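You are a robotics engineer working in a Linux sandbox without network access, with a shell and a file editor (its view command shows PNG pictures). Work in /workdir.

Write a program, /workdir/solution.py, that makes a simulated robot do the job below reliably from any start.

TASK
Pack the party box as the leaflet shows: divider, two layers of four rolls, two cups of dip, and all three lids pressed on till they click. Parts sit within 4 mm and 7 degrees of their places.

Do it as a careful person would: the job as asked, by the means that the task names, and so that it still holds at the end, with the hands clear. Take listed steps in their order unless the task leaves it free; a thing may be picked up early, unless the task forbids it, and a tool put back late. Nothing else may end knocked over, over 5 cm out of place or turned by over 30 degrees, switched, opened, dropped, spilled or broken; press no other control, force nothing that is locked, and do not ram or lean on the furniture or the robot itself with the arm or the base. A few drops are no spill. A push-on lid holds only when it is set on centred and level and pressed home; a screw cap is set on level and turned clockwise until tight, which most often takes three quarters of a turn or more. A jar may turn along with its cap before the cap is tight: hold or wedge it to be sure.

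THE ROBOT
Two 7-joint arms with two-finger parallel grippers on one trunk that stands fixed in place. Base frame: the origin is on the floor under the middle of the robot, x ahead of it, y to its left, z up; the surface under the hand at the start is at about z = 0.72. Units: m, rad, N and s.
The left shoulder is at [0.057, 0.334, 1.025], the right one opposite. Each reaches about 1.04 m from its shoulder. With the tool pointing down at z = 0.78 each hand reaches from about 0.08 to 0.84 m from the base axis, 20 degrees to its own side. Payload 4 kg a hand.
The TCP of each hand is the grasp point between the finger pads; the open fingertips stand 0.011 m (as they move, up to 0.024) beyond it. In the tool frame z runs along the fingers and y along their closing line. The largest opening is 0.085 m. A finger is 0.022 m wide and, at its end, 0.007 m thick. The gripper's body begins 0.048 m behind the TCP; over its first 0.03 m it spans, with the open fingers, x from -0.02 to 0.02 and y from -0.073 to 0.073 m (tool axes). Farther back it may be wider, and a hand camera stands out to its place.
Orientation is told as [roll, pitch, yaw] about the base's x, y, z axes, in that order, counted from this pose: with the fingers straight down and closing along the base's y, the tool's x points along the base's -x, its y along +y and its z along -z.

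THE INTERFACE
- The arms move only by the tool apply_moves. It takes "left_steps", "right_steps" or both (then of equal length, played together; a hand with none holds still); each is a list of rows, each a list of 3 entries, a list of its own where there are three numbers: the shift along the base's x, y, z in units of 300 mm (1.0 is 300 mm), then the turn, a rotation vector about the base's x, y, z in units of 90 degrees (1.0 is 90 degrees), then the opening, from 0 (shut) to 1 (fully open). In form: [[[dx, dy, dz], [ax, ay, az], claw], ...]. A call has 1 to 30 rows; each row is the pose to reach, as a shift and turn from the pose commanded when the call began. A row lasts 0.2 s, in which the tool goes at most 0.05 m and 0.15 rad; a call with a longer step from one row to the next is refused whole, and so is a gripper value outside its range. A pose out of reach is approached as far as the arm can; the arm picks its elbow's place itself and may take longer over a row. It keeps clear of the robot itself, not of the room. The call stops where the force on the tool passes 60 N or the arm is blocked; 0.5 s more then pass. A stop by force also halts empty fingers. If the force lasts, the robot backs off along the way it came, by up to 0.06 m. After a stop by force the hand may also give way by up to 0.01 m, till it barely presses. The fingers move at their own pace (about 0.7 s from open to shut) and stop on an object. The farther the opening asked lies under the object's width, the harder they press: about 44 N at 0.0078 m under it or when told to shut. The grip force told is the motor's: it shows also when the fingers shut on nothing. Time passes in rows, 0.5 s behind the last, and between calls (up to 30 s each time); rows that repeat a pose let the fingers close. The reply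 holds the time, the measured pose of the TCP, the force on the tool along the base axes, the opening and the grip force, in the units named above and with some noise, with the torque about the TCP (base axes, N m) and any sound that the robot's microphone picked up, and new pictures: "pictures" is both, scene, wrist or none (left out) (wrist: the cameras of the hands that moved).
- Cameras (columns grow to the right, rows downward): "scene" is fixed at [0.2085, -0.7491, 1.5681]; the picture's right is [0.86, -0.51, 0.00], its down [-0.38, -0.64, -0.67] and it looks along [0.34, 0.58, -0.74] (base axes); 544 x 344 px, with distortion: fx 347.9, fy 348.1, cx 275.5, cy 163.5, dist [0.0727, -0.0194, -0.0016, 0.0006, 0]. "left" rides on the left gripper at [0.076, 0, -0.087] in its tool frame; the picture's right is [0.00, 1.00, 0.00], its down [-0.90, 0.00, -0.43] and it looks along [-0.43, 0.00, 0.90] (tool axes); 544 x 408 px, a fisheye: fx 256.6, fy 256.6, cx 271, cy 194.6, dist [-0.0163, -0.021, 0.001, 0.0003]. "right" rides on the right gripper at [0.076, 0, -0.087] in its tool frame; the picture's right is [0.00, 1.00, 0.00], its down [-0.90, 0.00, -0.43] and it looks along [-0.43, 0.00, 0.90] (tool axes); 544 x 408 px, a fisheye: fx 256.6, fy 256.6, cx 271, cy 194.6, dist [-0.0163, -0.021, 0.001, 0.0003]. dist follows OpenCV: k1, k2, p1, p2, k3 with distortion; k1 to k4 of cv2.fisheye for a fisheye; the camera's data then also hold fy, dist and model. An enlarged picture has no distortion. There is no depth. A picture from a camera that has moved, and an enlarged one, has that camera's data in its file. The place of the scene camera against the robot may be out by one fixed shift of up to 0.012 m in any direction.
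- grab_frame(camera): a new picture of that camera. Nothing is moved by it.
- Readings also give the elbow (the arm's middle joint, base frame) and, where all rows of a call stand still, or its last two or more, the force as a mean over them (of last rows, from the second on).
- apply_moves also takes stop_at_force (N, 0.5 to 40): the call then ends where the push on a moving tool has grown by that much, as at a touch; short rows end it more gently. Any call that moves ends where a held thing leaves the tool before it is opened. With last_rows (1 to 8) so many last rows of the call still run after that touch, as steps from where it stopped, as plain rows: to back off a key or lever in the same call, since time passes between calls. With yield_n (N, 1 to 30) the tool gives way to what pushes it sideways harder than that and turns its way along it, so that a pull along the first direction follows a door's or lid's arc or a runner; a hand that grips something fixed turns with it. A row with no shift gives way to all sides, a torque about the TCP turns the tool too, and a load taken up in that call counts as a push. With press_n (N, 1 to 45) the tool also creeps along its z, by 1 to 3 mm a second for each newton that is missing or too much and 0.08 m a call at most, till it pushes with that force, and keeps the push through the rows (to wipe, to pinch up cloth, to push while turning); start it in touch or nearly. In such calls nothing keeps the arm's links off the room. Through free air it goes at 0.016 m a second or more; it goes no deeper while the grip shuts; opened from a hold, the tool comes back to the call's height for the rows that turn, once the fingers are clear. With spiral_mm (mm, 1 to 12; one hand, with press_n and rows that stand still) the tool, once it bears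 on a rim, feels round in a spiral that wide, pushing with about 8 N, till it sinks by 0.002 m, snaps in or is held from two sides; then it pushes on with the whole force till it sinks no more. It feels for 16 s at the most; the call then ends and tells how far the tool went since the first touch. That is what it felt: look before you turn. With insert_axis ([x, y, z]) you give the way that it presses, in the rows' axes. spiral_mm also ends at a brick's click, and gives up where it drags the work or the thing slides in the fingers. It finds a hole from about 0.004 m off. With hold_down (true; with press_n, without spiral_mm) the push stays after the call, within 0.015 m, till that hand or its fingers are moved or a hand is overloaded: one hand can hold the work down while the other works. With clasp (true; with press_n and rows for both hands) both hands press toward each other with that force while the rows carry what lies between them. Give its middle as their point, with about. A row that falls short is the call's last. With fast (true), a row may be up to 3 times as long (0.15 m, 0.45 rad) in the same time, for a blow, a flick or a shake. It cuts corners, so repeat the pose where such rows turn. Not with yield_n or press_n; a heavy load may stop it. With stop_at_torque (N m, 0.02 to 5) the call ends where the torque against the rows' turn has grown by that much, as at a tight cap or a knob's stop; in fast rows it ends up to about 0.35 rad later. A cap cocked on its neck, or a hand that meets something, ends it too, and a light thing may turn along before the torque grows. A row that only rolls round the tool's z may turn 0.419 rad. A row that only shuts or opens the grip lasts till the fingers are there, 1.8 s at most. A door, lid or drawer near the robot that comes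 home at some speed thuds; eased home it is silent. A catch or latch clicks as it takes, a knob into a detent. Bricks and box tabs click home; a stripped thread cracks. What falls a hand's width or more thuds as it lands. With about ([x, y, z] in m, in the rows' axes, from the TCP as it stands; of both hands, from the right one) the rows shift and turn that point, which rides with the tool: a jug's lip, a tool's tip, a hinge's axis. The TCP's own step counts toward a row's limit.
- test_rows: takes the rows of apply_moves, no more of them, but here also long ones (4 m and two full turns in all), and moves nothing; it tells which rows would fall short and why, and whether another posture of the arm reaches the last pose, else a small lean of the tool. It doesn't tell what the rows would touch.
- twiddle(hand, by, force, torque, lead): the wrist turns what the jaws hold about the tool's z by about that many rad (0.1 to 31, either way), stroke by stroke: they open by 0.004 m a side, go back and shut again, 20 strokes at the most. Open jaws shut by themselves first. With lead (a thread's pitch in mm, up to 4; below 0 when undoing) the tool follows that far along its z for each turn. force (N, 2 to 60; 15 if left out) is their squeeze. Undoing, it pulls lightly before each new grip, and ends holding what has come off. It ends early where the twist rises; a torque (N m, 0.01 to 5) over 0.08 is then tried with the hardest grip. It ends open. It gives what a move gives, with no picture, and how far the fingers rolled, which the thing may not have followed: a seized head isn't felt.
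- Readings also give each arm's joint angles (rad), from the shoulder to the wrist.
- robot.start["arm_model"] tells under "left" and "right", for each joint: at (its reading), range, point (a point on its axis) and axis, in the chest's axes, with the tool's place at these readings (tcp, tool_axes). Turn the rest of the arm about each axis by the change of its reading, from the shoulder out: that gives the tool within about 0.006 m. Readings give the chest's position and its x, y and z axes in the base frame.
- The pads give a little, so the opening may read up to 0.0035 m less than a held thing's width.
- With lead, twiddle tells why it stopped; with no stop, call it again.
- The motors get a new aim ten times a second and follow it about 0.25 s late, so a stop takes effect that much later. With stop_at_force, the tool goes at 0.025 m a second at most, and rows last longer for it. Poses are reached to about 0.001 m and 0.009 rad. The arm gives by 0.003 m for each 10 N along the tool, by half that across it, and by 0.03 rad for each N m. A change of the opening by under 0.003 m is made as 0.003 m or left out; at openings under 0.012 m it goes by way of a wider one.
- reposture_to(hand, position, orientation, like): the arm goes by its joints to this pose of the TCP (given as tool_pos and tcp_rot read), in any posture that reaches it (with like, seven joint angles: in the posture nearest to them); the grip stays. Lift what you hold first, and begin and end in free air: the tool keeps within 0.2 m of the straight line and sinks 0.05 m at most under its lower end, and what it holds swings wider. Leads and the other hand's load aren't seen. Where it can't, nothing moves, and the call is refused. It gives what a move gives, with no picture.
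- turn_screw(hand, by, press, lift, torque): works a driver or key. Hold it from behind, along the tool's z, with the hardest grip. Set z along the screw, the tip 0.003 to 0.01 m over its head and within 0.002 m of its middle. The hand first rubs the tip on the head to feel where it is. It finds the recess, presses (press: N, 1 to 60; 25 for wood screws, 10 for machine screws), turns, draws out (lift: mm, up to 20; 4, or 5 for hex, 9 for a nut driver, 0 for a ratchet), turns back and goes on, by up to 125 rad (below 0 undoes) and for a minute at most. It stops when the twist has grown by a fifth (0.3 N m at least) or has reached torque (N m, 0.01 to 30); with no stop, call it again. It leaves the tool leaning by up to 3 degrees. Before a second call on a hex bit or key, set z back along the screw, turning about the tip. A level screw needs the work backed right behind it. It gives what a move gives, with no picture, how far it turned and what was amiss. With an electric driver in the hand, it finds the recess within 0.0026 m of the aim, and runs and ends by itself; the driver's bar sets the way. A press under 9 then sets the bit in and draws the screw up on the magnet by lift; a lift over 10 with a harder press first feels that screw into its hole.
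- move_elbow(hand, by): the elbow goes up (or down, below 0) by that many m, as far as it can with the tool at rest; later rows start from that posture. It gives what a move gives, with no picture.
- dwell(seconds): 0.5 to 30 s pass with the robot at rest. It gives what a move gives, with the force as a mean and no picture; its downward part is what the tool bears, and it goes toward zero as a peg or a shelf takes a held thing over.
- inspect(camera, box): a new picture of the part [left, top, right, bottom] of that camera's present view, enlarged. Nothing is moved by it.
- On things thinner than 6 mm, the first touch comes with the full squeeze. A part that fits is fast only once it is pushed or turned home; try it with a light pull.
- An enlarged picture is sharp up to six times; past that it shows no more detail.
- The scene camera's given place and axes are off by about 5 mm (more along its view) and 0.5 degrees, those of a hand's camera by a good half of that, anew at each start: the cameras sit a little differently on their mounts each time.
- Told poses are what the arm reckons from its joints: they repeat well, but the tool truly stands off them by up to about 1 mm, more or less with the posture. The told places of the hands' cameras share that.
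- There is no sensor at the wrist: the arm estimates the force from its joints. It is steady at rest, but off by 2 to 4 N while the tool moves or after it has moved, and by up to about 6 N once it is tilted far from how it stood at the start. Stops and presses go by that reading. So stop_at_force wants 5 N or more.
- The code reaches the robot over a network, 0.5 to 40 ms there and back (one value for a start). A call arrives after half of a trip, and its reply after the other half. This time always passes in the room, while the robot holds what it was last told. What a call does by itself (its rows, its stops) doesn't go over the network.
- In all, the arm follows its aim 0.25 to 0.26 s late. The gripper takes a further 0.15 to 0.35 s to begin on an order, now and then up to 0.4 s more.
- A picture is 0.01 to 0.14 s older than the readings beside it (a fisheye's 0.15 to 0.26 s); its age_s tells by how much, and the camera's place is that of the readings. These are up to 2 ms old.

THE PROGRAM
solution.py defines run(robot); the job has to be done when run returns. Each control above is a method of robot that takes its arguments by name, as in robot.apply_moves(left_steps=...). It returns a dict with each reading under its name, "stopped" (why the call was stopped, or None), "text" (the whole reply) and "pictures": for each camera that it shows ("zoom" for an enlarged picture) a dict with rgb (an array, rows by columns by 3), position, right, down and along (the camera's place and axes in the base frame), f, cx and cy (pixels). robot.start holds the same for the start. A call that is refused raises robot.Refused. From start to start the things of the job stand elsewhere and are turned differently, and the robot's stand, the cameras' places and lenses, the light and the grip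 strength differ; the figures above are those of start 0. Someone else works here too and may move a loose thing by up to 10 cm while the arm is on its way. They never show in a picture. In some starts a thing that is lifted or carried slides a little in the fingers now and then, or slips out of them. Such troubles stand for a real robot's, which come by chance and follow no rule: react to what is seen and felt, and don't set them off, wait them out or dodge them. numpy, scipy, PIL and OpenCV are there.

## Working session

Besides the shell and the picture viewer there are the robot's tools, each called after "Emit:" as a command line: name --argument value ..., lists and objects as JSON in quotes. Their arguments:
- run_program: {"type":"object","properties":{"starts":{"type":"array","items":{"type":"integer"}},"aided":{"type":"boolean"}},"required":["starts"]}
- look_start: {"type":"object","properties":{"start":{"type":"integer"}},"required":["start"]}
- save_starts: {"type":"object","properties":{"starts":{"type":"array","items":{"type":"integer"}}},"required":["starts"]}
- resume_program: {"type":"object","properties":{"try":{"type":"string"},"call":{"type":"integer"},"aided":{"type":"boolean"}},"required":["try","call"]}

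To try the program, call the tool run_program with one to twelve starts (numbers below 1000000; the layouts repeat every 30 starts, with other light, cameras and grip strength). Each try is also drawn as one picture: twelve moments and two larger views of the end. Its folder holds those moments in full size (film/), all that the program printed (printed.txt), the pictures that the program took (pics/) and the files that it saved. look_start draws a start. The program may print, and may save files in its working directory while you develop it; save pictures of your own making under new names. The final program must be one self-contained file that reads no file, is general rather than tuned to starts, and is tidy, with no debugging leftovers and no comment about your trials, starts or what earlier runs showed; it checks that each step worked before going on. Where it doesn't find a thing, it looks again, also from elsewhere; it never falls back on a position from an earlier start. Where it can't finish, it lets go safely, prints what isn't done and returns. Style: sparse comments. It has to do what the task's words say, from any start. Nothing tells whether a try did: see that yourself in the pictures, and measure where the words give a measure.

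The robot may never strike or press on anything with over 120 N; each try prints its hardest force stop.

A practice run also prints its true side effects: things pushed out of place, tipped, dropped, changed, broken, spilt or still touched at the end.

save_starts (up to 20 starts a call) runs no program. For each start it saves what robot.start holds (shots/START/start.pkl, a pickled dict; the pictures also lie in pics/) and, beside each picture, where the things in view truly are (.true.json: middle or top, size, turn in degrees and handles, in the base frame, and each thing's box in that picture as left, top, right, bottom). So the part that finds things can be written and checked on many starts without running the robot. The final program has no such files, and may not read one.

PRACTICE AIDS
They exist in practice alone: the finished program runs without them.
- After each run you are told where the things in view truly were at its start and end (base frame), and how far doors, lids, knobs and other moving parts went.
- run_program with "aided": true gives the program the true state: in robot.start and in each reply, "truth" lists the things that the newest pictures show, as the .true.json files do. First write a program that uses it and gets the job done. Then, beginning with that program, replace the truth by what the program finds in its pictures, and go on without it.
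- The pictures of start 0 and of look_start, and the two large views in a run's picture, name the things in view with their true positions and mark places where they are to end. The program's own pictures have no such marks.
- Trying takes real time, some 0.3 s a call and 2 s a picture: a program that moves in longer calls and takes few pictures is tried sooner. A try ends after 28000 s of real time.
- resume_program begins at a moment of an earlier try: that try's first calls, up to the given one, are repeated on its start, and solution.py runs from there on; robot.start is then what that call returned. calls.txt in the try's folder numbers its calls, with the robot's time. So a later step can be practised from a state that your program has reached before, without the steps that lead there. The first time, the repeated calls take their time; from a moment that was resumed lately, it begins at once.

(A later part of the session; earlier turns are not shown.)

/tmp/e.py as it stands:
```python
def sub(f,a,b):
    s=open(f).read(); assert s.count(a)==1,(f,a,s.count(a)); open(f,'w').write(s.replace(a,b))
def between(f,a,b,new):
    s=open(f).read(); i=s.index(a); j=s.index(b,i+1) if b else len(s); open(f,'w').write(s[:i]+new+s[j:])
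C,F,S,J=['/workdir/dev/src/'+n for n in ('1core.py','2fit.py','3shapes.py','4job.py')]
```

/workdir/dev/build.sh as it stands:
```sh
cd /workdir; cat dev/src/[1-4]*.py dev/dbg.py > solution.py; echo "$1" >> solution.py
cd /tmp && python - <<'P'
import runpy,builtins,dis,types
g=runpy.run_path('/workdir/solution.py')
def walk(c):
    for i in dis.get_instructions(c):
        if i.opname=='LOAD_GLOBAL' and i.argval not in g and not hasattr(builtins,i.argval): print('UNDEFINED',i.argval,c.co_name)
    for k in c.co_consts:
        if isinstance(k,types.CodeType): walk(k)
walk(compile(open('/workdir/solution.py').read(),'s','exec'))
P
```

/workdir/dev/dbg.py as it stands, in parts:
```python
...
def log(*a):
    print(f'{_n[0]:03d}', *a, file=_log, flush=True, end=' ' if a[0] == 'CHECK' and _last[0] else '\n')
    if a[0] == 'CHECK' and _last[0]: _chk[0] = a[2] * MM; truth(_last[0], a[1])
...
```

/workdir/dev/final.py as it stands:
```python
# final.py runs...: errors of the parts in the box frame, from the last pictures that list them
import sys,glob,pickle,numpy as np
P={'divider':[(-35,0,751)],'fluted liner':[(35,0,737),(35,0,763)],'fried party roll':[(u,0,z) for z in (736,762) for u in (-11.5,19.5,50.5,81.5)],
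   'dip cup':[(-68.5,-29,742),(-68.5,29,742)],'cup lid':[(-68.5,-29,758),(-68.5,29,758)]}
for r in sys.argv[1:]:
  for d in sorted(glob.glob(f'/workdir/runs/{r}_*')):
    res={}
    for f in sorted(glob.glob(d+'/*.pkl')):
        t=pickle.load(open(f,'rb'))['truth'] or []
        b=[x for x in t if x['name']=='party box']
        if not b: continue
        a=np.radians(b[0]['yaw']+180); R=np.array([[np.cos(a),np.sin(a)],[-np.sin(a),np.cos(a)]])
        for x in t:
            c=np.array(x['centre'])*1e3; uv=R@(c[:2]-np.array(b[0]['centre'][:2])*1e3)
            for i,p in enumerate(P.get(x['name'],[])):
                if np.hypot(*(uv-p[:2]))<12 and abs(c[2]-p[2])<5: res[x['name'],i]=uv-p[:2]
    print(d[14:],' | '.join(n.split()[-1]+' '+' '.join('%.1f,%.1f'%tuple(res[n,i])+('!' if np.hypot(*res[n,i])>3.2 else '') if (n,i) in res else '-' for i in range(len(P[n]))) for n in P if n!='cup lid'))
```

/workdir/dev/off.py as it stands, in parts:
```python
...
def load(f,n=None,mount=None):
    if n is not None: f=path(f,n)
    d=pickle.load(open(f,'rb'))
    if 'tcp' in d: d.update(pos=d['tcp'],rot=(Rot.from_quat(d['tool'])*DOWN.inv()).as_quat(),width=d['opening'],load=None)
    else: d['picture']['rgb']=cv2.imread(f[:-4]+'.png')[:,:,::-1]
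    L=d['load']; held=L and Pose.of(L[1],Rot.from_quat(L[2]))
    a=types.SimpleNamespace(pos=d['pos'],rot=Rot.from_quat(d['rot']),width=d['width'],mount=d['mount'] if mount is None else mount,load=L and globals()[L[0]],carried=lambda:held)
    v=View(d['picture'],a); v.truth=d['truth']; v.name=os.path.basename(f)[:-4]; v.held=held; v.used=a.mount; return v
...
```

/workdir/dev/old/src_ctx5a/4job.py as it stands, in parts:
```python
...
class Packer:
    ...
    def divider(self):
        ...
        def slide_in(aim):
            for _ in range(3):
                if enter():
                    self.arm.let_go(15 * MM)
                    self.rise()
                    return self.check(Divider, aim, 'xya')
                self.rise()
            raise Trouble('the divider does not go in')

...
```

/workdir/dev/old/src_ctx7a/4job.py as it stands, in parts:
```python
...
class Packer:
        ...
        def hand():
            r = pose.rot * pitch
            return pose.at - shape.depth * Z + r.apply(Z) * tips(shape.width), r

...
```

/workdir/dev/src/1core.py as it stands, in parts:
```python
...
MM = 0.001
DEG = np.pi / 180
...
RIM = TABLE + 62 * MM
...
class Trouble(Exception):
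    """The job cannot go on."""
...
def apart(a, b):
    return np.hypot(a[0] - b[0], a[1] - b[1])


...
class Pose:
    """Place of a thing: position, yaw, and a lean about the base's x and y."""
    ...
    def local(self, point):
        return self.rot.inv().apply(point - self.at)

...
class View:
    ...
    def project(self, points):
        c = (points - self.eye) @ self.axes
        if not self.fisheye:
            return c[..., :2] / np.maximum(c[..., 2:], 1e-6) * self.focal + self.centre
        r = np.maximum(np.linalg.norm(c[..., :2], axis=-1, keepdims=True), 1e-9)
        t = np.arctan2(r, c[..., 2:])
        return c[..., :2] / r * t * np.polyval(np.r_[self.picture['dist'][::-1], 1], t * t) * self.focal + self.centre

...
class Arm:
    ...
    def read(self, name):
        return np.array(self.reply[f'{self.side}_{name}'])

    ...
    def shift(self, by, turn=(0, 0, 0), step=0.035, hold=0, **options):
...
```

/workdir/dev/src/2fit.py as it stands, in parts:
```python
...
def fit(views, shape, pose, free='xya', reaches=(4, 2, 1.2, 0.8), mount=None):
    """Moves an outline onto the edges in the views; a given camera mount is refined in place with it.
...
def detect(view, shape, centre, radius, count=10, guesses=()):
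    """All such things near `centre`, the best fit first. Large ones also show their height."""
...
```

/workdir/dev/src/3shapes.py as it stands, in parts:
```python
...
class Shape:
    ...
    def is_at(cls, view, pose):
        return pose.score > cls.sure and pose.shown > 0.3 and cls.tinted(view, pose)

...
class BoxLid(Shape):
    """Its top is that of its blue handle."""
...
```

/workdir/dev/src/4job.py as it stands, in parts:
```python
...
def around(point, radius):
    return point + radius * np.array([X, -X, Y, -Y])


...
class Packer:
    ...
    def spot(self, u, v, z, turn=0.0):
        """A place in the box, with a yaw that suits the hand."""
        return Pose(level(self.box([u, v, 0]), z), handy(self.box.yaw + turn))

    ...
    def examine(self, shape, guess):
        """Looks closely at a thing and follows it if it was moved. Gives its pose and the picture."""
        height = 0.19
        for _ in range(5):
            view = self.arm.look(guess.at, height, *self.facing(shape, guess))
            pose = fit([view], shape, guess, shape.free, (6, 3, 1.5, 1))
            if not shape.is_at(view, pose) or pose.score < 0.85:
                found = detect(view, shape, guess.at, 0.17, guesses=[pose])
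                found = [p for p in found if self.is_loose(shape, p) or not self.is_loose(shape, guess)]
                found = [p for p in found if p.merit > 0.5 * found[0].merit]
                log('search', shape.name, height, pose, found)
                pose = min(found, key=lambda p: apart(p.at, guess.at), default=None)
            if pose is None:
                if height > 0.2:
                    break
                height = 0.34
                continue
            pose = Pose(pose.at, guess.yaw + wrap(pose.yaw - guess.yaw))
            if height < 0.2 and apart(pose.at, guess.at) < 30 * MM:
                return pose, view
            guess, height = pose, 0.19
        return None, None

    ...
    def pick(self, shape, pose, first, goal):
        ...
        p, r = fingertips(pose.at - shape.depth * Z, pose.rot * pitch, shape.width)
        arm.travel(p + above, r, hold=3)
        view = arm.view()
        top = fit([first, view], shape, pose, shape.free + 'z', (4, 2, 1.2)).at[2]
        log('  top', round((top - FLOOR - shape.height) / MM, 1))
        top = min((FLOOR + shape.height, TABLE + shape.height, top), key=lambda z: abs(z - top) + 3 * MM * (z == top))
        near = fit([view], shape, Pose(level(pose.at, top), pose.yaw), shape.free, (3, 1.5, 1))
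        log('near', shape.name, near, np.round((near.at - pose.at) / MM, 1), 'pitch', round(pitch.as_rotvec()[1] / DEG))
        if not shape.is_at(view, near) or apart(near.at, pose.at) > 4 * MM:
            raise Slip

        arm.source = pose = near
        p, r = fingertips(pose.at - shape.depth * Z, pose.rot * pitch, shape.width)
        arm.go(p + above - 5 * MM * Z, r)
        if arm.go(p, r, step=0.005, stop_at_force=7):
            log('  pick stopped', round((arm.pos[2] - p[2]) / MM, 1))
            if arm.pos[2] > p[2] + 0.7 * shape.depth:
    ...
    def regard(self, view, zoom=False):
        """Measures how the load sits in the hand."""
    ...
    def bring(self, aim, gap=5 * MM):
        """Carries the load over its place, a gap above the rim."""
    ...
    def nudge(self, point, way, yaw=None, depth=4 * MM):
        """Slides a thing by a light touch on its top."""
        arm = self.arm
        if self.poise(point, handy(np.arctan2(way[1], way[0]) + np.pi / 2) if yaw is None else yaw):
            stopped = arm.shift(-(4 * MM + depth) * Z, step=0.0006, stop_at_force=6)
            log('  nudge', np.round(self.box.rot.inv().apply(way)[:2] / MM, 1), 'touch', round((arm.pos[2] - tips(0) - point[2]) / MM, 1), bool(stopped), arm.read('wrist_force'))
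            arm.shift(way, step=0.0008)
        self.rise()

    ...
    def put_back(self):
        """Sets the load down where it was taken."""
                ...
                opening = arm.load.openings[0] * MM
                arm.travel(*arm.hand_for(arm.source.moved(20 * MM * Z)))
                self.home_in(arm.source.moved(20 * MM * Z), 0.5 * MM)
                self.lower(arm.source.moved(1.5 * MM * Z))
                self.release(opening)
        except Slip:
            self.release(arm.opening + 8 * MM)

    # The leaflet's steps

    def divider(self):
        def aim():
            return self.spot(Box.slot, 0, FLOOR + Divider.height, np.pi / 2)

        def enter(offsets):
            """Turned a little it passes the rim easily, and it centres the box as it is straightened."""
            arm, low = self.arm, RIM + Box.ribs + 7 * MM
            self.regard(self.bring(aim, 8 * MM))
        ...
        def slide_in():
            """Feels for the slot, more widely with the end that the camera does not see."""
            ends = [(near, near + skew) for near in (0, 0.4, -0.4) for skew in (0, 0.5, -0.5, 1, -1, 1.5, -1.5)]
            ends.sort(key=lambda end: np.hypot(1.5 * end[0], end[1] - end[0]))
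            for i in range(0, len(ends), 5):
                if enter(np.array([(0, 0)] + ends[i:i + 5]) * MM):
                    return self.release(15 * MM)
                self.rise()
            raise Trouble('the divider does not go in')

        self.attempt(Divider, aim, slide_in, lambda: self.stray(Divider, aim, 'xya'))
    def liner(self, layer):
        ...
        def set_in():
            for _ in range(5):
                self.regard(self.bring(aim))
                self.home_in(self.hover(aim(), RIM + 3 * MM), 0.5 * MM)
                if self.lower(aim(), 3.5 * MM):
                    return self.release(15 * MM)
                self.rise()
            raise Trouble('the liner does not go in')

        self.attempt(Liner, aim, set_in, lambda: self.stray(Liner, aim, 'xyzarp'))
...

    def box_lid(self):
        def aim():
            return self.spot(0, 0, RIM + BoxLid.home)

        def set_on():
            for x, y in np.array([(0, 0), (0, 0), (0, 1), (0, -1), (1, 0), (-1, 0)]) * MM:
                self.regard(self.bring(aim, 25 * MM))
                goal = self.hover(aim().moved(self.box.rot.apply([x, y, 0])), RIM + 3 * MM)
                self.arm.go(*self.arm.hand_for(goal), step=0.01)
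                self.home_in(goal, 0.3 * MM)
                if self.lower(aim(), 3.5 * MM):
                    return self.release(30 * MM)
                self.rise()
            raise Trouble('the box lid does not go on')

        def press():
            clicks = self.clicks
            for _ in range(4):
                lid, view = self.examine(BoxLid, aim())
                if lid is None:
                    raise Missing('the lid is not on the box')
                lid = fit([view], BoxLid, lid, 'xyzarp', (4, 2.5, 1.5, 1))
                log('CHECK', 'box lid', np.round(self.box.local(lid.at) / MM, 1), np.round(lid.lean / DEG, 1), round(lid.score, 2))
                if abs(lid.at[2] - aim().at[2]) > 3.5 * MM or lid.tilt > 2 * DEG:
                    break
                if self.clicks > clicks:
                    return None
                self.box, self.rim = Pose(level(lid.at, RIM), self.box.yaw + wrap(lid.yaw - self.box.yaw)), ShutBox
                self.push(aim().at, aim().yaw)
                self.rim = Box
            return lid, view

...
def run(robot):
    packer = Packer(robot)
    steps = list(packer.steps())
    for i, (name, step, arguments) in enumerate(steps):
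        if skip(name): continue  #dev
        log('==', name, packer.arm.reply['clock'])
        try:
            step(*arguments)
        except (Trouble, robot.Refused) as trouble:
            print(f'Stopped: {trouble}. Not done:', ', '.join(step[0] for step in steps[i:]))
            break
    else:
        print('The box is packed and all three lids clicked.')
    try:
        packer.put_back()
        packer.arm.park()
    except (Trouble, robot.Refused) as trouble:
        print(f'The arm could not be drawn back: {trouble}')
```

View /workdir/pics/m.png

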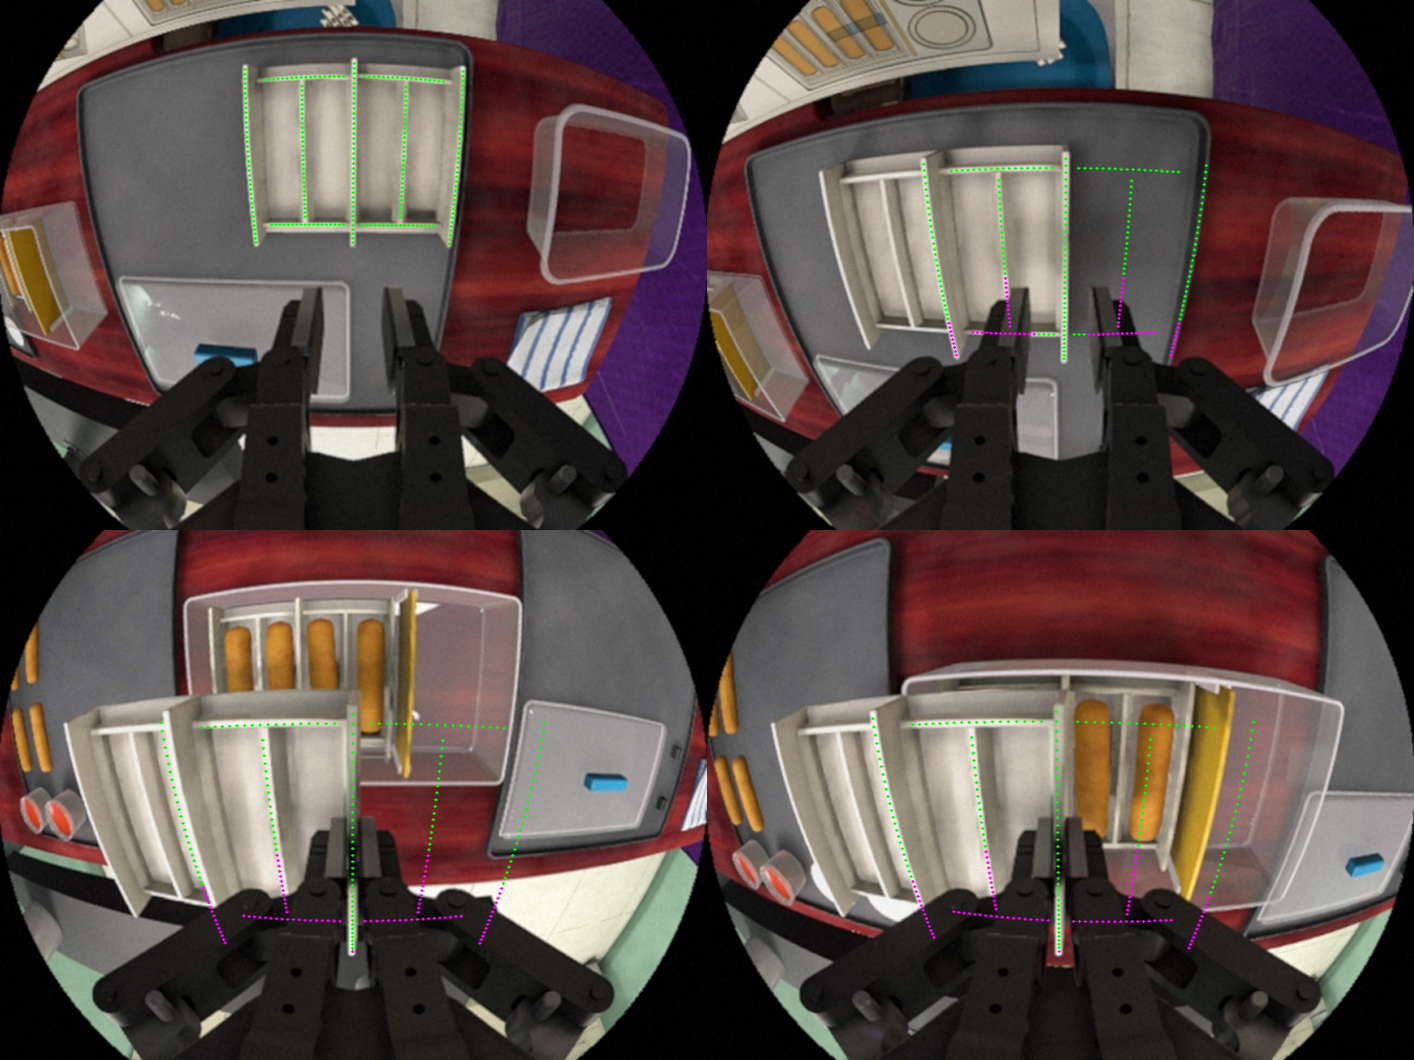

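```bash
cd /workdir; cat > /tmp/b.py <<'P'
import re,glob,numpy as np,collections
D=collections.defaultdict(list)
for f in glob.glob('runs/04[8-9]_*/log.txt')+glob.glob('runs/05*/log.txt'):
    for l in open(f):
        m=re.match(r'\d+ CHECK roll \[\s*(\S+)\s+(\S+)\s+(\S+)\s*\] (\S+) (\S+) true (.*)',l)
        if not m: continue
        u,v,z=map(float,m.groups()[:3])
        for t in re.findall(r'\((\S+) (\S+) (\S+) a(\S+) t(\d+)\)',m.group(6)):
            if abs(float(t[2])-z)<2 and abs(float(t[0])-u)<4:
                fl=min((-11.5,19.5,50.5,81.5),key=lambda a:abs(a-u))
                D[fl,min(int(t[4])//30,2)].append((float(t[0])-u,float(t[1])-v,u-fl,float(t[0])-fl))
for k in sorted(D):
    a=np.array(D[k]); print(k,len(a),'true-meas u %.2f±%.2f v %.2f±%.2f | meas u %.2f±%.2f'%(a[:,0].mean(),a[:,0].std(),a[:,1].mean(),a[:,1].std(),a[:,2].mean(),a[:,2].std()))
P
python /tmp/b.py; for s in 55 64; do grep "CHECK roll\|nudge" runs/054_start$s/log.txt | cut -c1-130 | head -14; done; grep -h -B1 SLIP runs/054_*/log.txt | grep near | cut -c1-100; grep -h "  try" runs/054_start58/log.txt runs/054_start62/log.txt | xargs
```

```text
(-11.5, 0) 35 true-meas u -0.34±0.43 v -0.53±0.42 | meas u 0.33±0.86
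(-11.5, 1) 20 true-meas u -0.38±0.40 v -0.55±0.37 | meas u -0.42±1.66
(-11.5, 2) 9 true-meas u -0.46±0.36 v -0.46±0.38 | meas u -2.60±1.12
(19.5, 0) 54 true-meas u -0.46±0.42 v -0.58±0.54 | meas u -0.03±1.15
(19.5, 1) 24 true-meas u -0.38±0.46 v -0.43±0.59 | meas u 0.13±1.61
(50.5, 0) 59 true-meas u -0.42±0.47 v -0.47±0.63 | meas u 0.21±0.79
(50.5, 1) 4 true-meas u -0.27±0.53 v -0.10±0.39 | meas u -0.98±0.97
(50.5, 2) 1 true-meas u 0.30±0.00 v -0.40±0.00 | meas u 0.20±0.00
(81.5, 0) 30 true-meas u -0.49±0.42 v -0.41±0.66 | meas u -0.47±1.26
(81.5, 1) 17 true-meas u -0.76±0.49 v -0.02±0.68 | meas u 0.79±1.90
(81.5, 2) 21 true-meas u -0.59±0.47 v -0.18±0.52 | meas u 1.42±1.06
031 CHECK roll [ 21.7   4.2 -46. ] -1.0 1.0 true (21 4 -46 a-1 t36)
032   nudge [-2.2 -4.2] touch -2.0 False [ 1.2 -1.2  2.6]
033 CHECK roll [ 20.6   1.4 -46. ] -1.1 1.0 true (20 2 -46 a-1 t36)
037 CHECK roll [ 49.9   0.3 -46. ] -0.0 1.0 true (49 0 -46 a0 t0)
041 CHECK roll [ 80.3  -1.  -46. ] -0.3 1.0 true (79 -1 -46 a0 t72)
045 CHECK roll [-10.6   0.3 -46. ] -0.1 1.0 true (-11 -0 -46 a0 t36)
056 CHECK roll [ 22.9   0.3 -20. ] -0.1 1.0 true (22 -0 -20 a0 t27) (20 1 -46 a-1 t36)
057   nudge [-6.9 -0.3] touch -1.7 False [ 2.  -0.3  6.8]
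058 CHECK roll [ 18.7   0.1 -20. ] -0.1 1.0 true (18 -1 -20 a0 t0) (20 1 -46 a-1 t36)
062 CHECK roll [ 50.5   0.4 -20. ] 0.1 1.0 true (50 0 -20 a0 t0) (49 -1 -46 a0 t0)
066 CHECK roll [ 84.7   0.2 -20. ] -0.0 1.0 true (84 -0 -20 a0 t36) (80 -1 -46 a0 t72)
067   nudge [-6.7 -0.2] touch -1.9 False [0.5 1.6 5.8]
068 CHECK roll [ 84.5   0.7 -20. ] 0.1 1.0 true (83 1 -20 a0 t36) (80 -1 -46 a0 t72)
069   nudge [-6.5 -0.7] touch -2.5 False [1.1 0.8 5.4]
034 CHECK roll [ 16.9  -2.5 -46. ] 0.1 1.0 true (16 -3 -46 a-0 t27)
035   nudge [6.2 2.5] touch -1.8 False [-0.6  1.4  5.3]
036 CHECK roll [ 20.8  -0.4 -46. ] -0.0 1.0 true (20 -2 -46 a-0 t0)
040 CHECK roll [ 50.1   2.2 -46. ] -0.4 1.0 true (50 1 -46 a-0 t0)
044 CHECK roll [ 79.6   1.4 -46. ] -0.1 1.0 true (78 0 -46 a-0 t36)
048 CHECK roll [-10.    1.7 -46. ] 0.2 1.0 true (-11 1 -46 a-0 t36)
059 CHECK roll [ 18.3   3.6 -20. ] 0.9 1.0 true (18 3 -20 a1 t0) (20 -2 -46 a-0 t0)
060   nudge [ 1.2 -3.6] touch -2.1 False [0.  1.  4.8]
061 CHECK roll [ 19.4   0.6 -20. ] 0.8 1.0 true (19 -1 -20 a1 t0) (20 -2 -46 a-0 t0)
065 CHECK roll [ 51.6   1.6 -20. ] 0.1 1.0 true (51 1 -20 a-0 t0) (49 1 -46 a-0 t0)
071 CHECK roll [ 80.5   1.7 -20. ] -0.2 1.0 true (80 1 -20 a-0 t0) (78 0 -46 a-0 t36)
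075 CHECK roll [-11.3  -0.2 -20. ] -0.3 1.0 true (-12 -1 -20 a-0 t0) (-11 1 -46 a-0 t36)
113   nudge [ 1.4 -0. ] touch -0.8 True [-0.6  1.3  4.2]
077 near cup [319.6 269.8 760.0 a180.0 s0.17] [2.  1.9 0. ] pitch 0
057 near liner [575.8 -533.8 750.0 a182.3 s0.30] [-46.1  -7.1   0.2] pitch 0
066 near cup [267.7 53.4 760.0 a150.0 s0.14] [0.3 7.4 0. ] pitch 0
021 try 0.0 0.0 765.9 STOP 023 try 0.0 0.0 765.7 STOP 025 try 0.0 0.5 769.3 STOP 027 try 0.0 -0.5 769.1 STOP 029 try 0.4 0.4 765.5 STOP 031 try -0.4 -0.4 761.4 in 021 try 0.0 0.0 766.8 STOP 023 try 0.0 0.0 765.4 STOP 025 try 0.0 0.5 765.9 STOP 027 try 0.0 -0.5 764.6 STOP 029 try 0.4 0.4 761.5 in
```

```bash
cd /workdir; grep "CHECK roll\|nudge" runs/054_start55/log.txt | cut -c1-130 | sed -n 14,20p; cat > /tmp/a.py <<'P'
exec(open('/workdir/dev/off.py').read())
import re
class Red(Roll):
    tone=staticmethod(lambda rgb: rgb[...,0]*0.6+rgb[...,1]*0.4)
class Blue(HeldDivider):
    tone=staticmethod(lambda rgb: -rgb[...,2])
for d in sorted(glob.glob('runs/054*')):
    L=open(d+'/log.txt').read(); out=[]
    for n,x,y,a in re.findall(r'(\d+) near roll \[(\S+) (\S+) \S+ a(\S+)',L)[:8]:
        v=load(glob.glob(f'{d}/{int(n)-1:03d}[lr]*.pkl')[0]); g=Pose([float(x)*MM,float(y)*MM,0.734],float(a)*DEG)
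        p,q=(fit([v],s,g,'xya',(3,1.5,1)) for s in (Roll,Red))
        if min(p.score,q.score)>0.9: out.append(v.project(p.at)-v.project(q.at))
    n=re.findall(r'(\d+)   try',L)[0]
    v=load(glob.glob(f'{d}/{int(n):03d}[lr]z*.pkl')[0]); p,q=(fit([v],s,v.held,'xyr',(1,.6,.4)) for s in (HeldDivider,Blue))
    e=[-0.059,0,-0.054]
    print(d,len(out),np.round(np.mean(out,0),2),np.round(np.std(out,0),2),'| divider',np.round([v.hand.local(a(e))[1]/MM for a in (p,q)],2),round(q.score,2))
P
python /tmp/a.py
```

```text
069   nudge [-6.5 -0.7] touch -2.5 False [1.1 0.8 5.4]
070 CHECK roll [ 82.1  -0.  -20. ] -0.0 1.0 true (81 0 -20 a0 t36) (80 -1 -46 a0 t72)
074 CHECK roll [-11.2   0.5 -20. ] 0.2 0.98 true (-12 -0 -20 a0 t0) (-11 -0 -46 a0 t36)
runs/054_start50 6 [ 0.2  -1.07] [0.21 0.35] | divider [0.19 0.81] 0.95
runs/054_start53 8 [ 0.04 -0.72] [0.11 0.31] | divider [0.4  0.11] 1.0
runs/054_start54 6 [ 0.23 -0.96] [0.16 0.35] | divider [0.71 0.69] 1.0
runs/054_start55 5 [ 0.41 -1.35] [0.1  0.12] | divider [-0.16 -0.17] 1.0
runs/054_start56 8 [ 0.12 -0.69] [0.11 0.17] | divider [-0.46 -0.67] 1.0
runs/054_start57 2 [ 0.69 -1.71] [0.08 0.15] | divider [0.77 0.65] 0.97
runs/054_start58 2 [ 0.69 -1.  ] [0.11 0.8 ] | divider [0.45 0.54] 0.95
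runs/054_start59 8 [ 0.35 -1.15] [0.14 0.27] | divider [0.13 0.42] 0.94
runs/054_start60 0 nan nan | divider [0.64 1.37] 0.98
runs/054_start61 2 [ 0.36 -1.22] [0.01 0.06] | divider [-0.05  0.02] 1.0
runs/054_start62 7 [ 0.14 -1.04] [0.15 0.29] | divider [0.28 0.43] 0.96
runs/054_start64 5 [ 0.21 -1.21] [0.19 0.31] | divider [-0.29 -0.6 ] 0.93
numpy/_core/fromnumeric.py:3860: RuntimeWarning: Mean of empty slice.
  return _methods._mean(a, axis=axis, dtype=dtype,
numpy/_core/_methods.py:144: RuntimeWarning: invalid value encountered in scalar divide
  ret = ret.dtype.type(ret / rcount)
numpy/_core/_methods.py:222: RuntimeWarning: Degrees of freedom <= 0 for slice
  ret = _var(a, axis=axis, dtype=dtype, out=out, ddof=ddof,
numpy/_core/_methods.py:180: RuntimeWarning: invalid value encountered in divide
  arrmean = um.true_divide(arrmean, div, out=arrmean,
numpy/_core/_methods.py:214: RuntimeWarning: invalid value encountered in scalar divide
  ret = ret.dtype.type(ret / rcount)
```

```bash
cd /workdir; cat >> dev/src/2fit.py <<'P'


def confirmed(view, shape, pose):
    """Whether the thing is there. A middling fit may be a partial match, so it has to be the best one around."""
    if not shape.is_at(view, pose):
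        return False
    return pose.score > 0.9 or any(apart(other.at, pose.at) < 4 * MM for other in detect(view, shape, pose.at, 0.11, 6, [pose]))
P
python - <<'P'
exec(open('/tmp/e.py').read())
sub(J,"if not shape.is_at(view, pose) or pose.score < 0.85:","if not shape.is_at(view, pose) or pose.score < 0.9:")
sub(J,"if not shape.is_at(view, near) or apart(near.at, pose.at) > 4 * MM:","if apart(near.at, pose.at) > 4 * MM or not confirmed(view, shape, near):")
sub(J,"""            raise Trouble('the divider does not go in')
""","""            self.start_over()
""")
sub(J,"""            for _ in range(5):
                self.regard(self.bring(aim))
""","""            for _ in range(3):
                self.regard(self.bring(aim))
""")
sub(J,"""            raise Trouble('the liner does not go in')
""","""            self.start_over()
""")
sub(J,"""            raise Trouble('the box lid does not go on')
""","""            self.start_over()
""")
sub(J,"""    # The leaflet's steps
""","""    def start_over(self):
        \"\"\"A part that will not go in may sit badly in the fingers, so it is taken anew.\"\"\"
        self.put_back()
        raise Slip

    # The leaflet's steps
""")
P
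tail -c 600 dev/src/2fit.py; head -c 200 dev/src/3shapes.py | cat -A | head -4
cat > /tmp/a.py <<'P'
exec(open('/workdir/dev/off.py').read())
import re
v=load(glob.glob('runs/054_start61/045r*.pkl')[0]); p=fit([v],Liner,Pose([0.5206,-0.637,0.75],np.pi),'xya',(3,1.5,1)); print(p,confirmed(v,Liner,p))
K={'divider':Divider,'liner':Liner,'roll':Roll,'cup':Cup,'cup lid':CupLid,'box lid':BoxLid}
n=0
for d in sorted(glob.glob('runs/05[0-4]*')):
    for k,name,x,y,z,a,s in re.findall(r'(\d+) near ([a-z ]+) \[(\S+) (\S+) (\S+) a(\S+) s(\S+)\]',open(d+'/log.txt').read()):
        if 0.5<float(s)<=0.9:
            v=load(glob.glob(f'{d}/{int(k):03d}[lr]*.pkl')[0]); p=fit([v],K[name],Pose(np.array([x,y,z],float)*MM,float(a)*DEG),K[name].free,(1,))
            t=time.time(); c=confirmed(v,K[name],p); print(d[5:],k,name,s,c,round(time.time()-t,1))
P
python /tmp/a.py
```

```text
e in sorted(found, key=lambda pose: -pose.merit):
        alone = all(apart(pose.at, other.at) > shape.spacing for other in kept)
        if alone and abs(pose.at[2] - centre[2]) < 15 * MM and shape.is_at(view, pose):
            kept.append(pose)
    return kept


def confirmed(view, shape, pose):
    """Whether the thing is there. A middling fit may be a partial match, so it has to be the best one around."""
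    if not shape.is_at(view, pose):
        return False
    return pose.score > 0.9 or any(apart(other.at, pose.at) < 4 * MM for other in detect(view, shape, pose.at, 0.11, 6, [pose]))
$
$
# From higher up, the edges of a small thing blur into one.$
AFAR = 0.27$
[520.56 -638.26 750.00 a179.60 s0.78] False
050_start10 098 cup lid 0.78 True 0.3
050_start10 111 cup lid 0.56 True 0.3
050_start10 113 cup lid 0.75 True 0.4
050_start10 129 box lid 0.83 True 0.9
050_start11 083 cup lid 0.82 True 0.3
050_start11 096 cup lid 0.86 True 0.3
050_start11 112 box lid 0.90 True 0.0
050_start13 093 cup lid 0.87 True 0.3
050_start13 106 cup lid 0.77 True 0.3
050_start13 119 box lid 0.83 True 0.9
050_start15 024 liner 0.89 True 0.6
050_start15 049 liner 0.89 True 0.0
050_start15 086 cup lid 0.87 True 0.3
050_start15 101 cup lid 0.82 True 0.3
050_start15 114 box lid 0.84 True 0.8
050_start19 082 cup lid 0.60 True 0.3
050_start19 084 cup lid 0.57 True 0.3
050_start19 086 cup lid 0.76 True 0.3
050_start19 101 cup lid 0.51 True 0.3
050_start19 103 cup lid 0.65 True 0.3
050_start19 119 box lid 0.86 True 0.9
050_start9 086 cup lid 0.90 True 0.0
050_start9 099 cup lid 0.89 True 0.0
050_start9 112 box lid 0.89 True 0.8
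052_start18 057 liner 0.89 True 0.6
052_start21 049 roll 0.83 False 0.2
052_start21 141 cup lid 0.81 True 0.3
052_start21 143 cup lid 0.79 True 0.3
052_start21 158 cup lid 0.78 True 0.3
052_start21 165 cup lid 0.80 True 0.3
052_start21 178 box lid 0.83 True 0.8
052_start21 180 box lid 0.84 True 0.8
054_start50 081 cup 0.86 True 0.3
054_start50 088 cup lid 0.90 True 0.3
054_start50 104 cup lid 0.89 True 0.3
054_start50 120 box lid 0.87 True 0.9
054_start53 088 cup lid 0.86 True 0.3
054_start53 101 cup lid 0.88 True 0.3
054_start53 117 box lid 0.84 True 0.7
054_start54 088 cup lid 0.88 True 0.3
054_start54 101 cup lid 0.87 True 0.3
054_start55 090 cup lid 0.90 True 0.4
054_start55 103 cup lid 0.88 True 0.3
054_start55 116 box lid 0.83 True 0.8
054_start56 082 cup lid 0.84 True 0.3
054_start56 098 cup lid 0.88 True 0.3
054_start56 111 box lid 0.85 True 0.8
054_start57 084 cup lid 0.85 True 0.3
054_start57 097 cup lid 0.83 True 0.3
054_start58 034 liner 0.90 True 0.6
054_start58 060 liner 0.89 True 0.6
054_start58 095 cup lid 0.83 True 0.3
054_start58 108 cup lid 0.87 True 0.3
054_start58 121 box lid 0.85 True 0.8
054_start59 069 cup 0.87 True 0.3
054_start59 085 cup lid 0.90 True 0.3
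054_start59 098 cup lid 0.90 True 0.0
054_start59 111 box lid 0.85 True 0.8
054_start60 080 cup lid 0.88 True 0.3
054_start60 115 box lid 0.85 True 0.7
054_start61 045 liner 0.78 False 0.5
054_start62 098 cup lid 0.90 True 0.3
054_start62 114 cup lid 0.88 True 0.3
054_start62 127 box lid 0.90 True 0.8
054_start64 091 cup lid 0.82 True 0.3
054_start64 104 cup lid 0.88 True 0.3
054_start64 120 box lid 0.85 True 0.8
```

```bash
cd /workdir; python - <<'P'
exec(open('/tmp/e.py').read())
sub(J,"""    def box_lid(self):
        def aim():
            return self.spot(0, 0, RIM + BoxLid.home)

        def set_on():
""","""    def box_lid(self):
        clicks = self.clicks

        def aim():
            return self.spot(0, 0, RIM + BoxLid.home)

        def set_on():
            nonlocal clicks
            clicks = self.clicks
""")
sub(J,"""        def press():
            clicks = self.clicks
""","""        def press():
""")
sub(J,"""            stopped = arm.shift(-(4 * MM + depth) * Z, step=0.0006, stop_at_force=6)
""","""            arm.shift(-(4 * MM + depth) * Z, step=0.0006, stop_at_force=6)
""")
sub(J,"bool(stopped), arm.read('wrist_force'))","bool(arm.reply['stopped']), arm.read('wrist_force'))")
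sub(J,"""        except (Trouble, robot.Refused) as trouble:
            print(f'Stopped""","""        except (Trouble, robot.Refused, ValueError) as trouble:
            print(f'Stopped""")
P
cat > dev/tidy.py <<'P'
import ast,glob,sys,builtins,dis,types,runpy
src=''.join(open(f).read() for f in sorted(glob.glob('/workdir/dev/src/[1-4]*.py')))
drop=set()
for n in ast.walk(ast.parse(src)):
    if isinstance(n,ast.Expr):
        v=n.value.body if isinstance(n.value,ast.IfExp) else n.value
        if isinstance(v,ast.Call) and getattr(v.func,'id','')=='log': drop|=set(range(n.lineno,n.end_lineno+1))
out=''.join(l for i,l in enumerate(src.splitlines(True),1) if i not in drop and '#dev' not in l)
code=compile(out,'s','exec'); path=sys.argv[1]; open(path,'w').write(out); g=runpy.run_path(path)
def walk(c):
    I=list(dis.get_instructions(c))
    for i in I:
        if i.opname=='LOAD_GLOBAL' and i.argval not in g and not hasattr(builtins,i.argval): print('UNDEFINED',i.argval,c.co_name)
    used=set()
    for i in I:
        if 'LOAD_FAST' in i.opname or 'LOAD_DEREF' in i.opname or 'CLOSURE' in i.opname: used|=set(i.argval if isinstance(i.argval,tuple) else [i.argval])
    for v in c.co_varnames:
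        if v not in used and v not in ('_','self','cls') and v not in c.co_cellvars: print('unused',v,'in',c.co_name,c.co_firstlineno)
    for k in c.co_consts:
        if isinstance(k,types.CodeType): walk(k)
walk(code)
import re
for n in set(re.findall(r'^\s*(?:def|class) (\w+)',out,re.M))|set(k for k in g if not k.startswith('__')):
    if len(re.findall(r'\b'+n+r'\b',out))<2: print('once',n)
print(len(out.splitlines()),'lines; longest',max(map(len,out.splitlines())),'; over 120:',sum(len(l)>120 for l in out.splitlines()))
P
python dev/tidy.py /tmp/final.py; awk 'length>120{print FNR": "$0}' /tmp/final.py; bash dev/build.sh ""
```

```text
unused view in tinted 541
unused pose in tinted 541
unused eye in outline 551
unused eye in outline 599
unused eye in outline 687
unused eye in outline 699
unused name in run 1363
once __call__
1378 lines; longest 132 ; over 120: 9
163: PARKS = {side: (np.array([0.48, y, 1.28]), turned(np.pi, -40 * DEG * Y)) for side, y in (('left', 0.36), ('right', -0.5))}
503:     return pose.score > 0.9 or any(apart(other.at, pose.at) < 4 * MM for other in detect(view, shape, pose.at, 0.11, 6, [pose]))
837:                          ((180, 0.3, 0), (110, 0.22, 0), (180, 0.2, 0.1), (180, 0.2, -0.1), (250, 0.22, 0), (180, 0.16, 0))]
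1116:                 goal = Pose(goal([goal.local(arm.carried().at)[0], (near + far) / 2, 0]), goal.yaw + (far - near) / 0.118)
1185:                 guesses = [p for z in (-10 * MM, 10 * MM) for p in search(view, Roll, level(flute(0).at, top + z), 0.08, 10)]
1215:                 self.nudge(roll(point) + (Roll.height + 4 * MM * riding) * Z, goal.rot.apply([along, across, 0]), goal.yaw, depth)
1238:         rough = max((fit([view], FineLid, spot.moved(heading(a) * 4 * MM), 'xyz', (7, 4, 2)) for a in np.arange(4) * np.pi / 2),
1242:                   for tilt, count in ((0, 1), (8 * DEG, 6), (22 * DEG, 4)) for a in spot.yaw + np.arange(count) * 2 * np.pi / count]
1306:                     self.nudge(lid(11.5 * MM * lid.rot.inv().apply(unit(low))), -unit(low) * (np.linalg.norm(miss) + MM))
```

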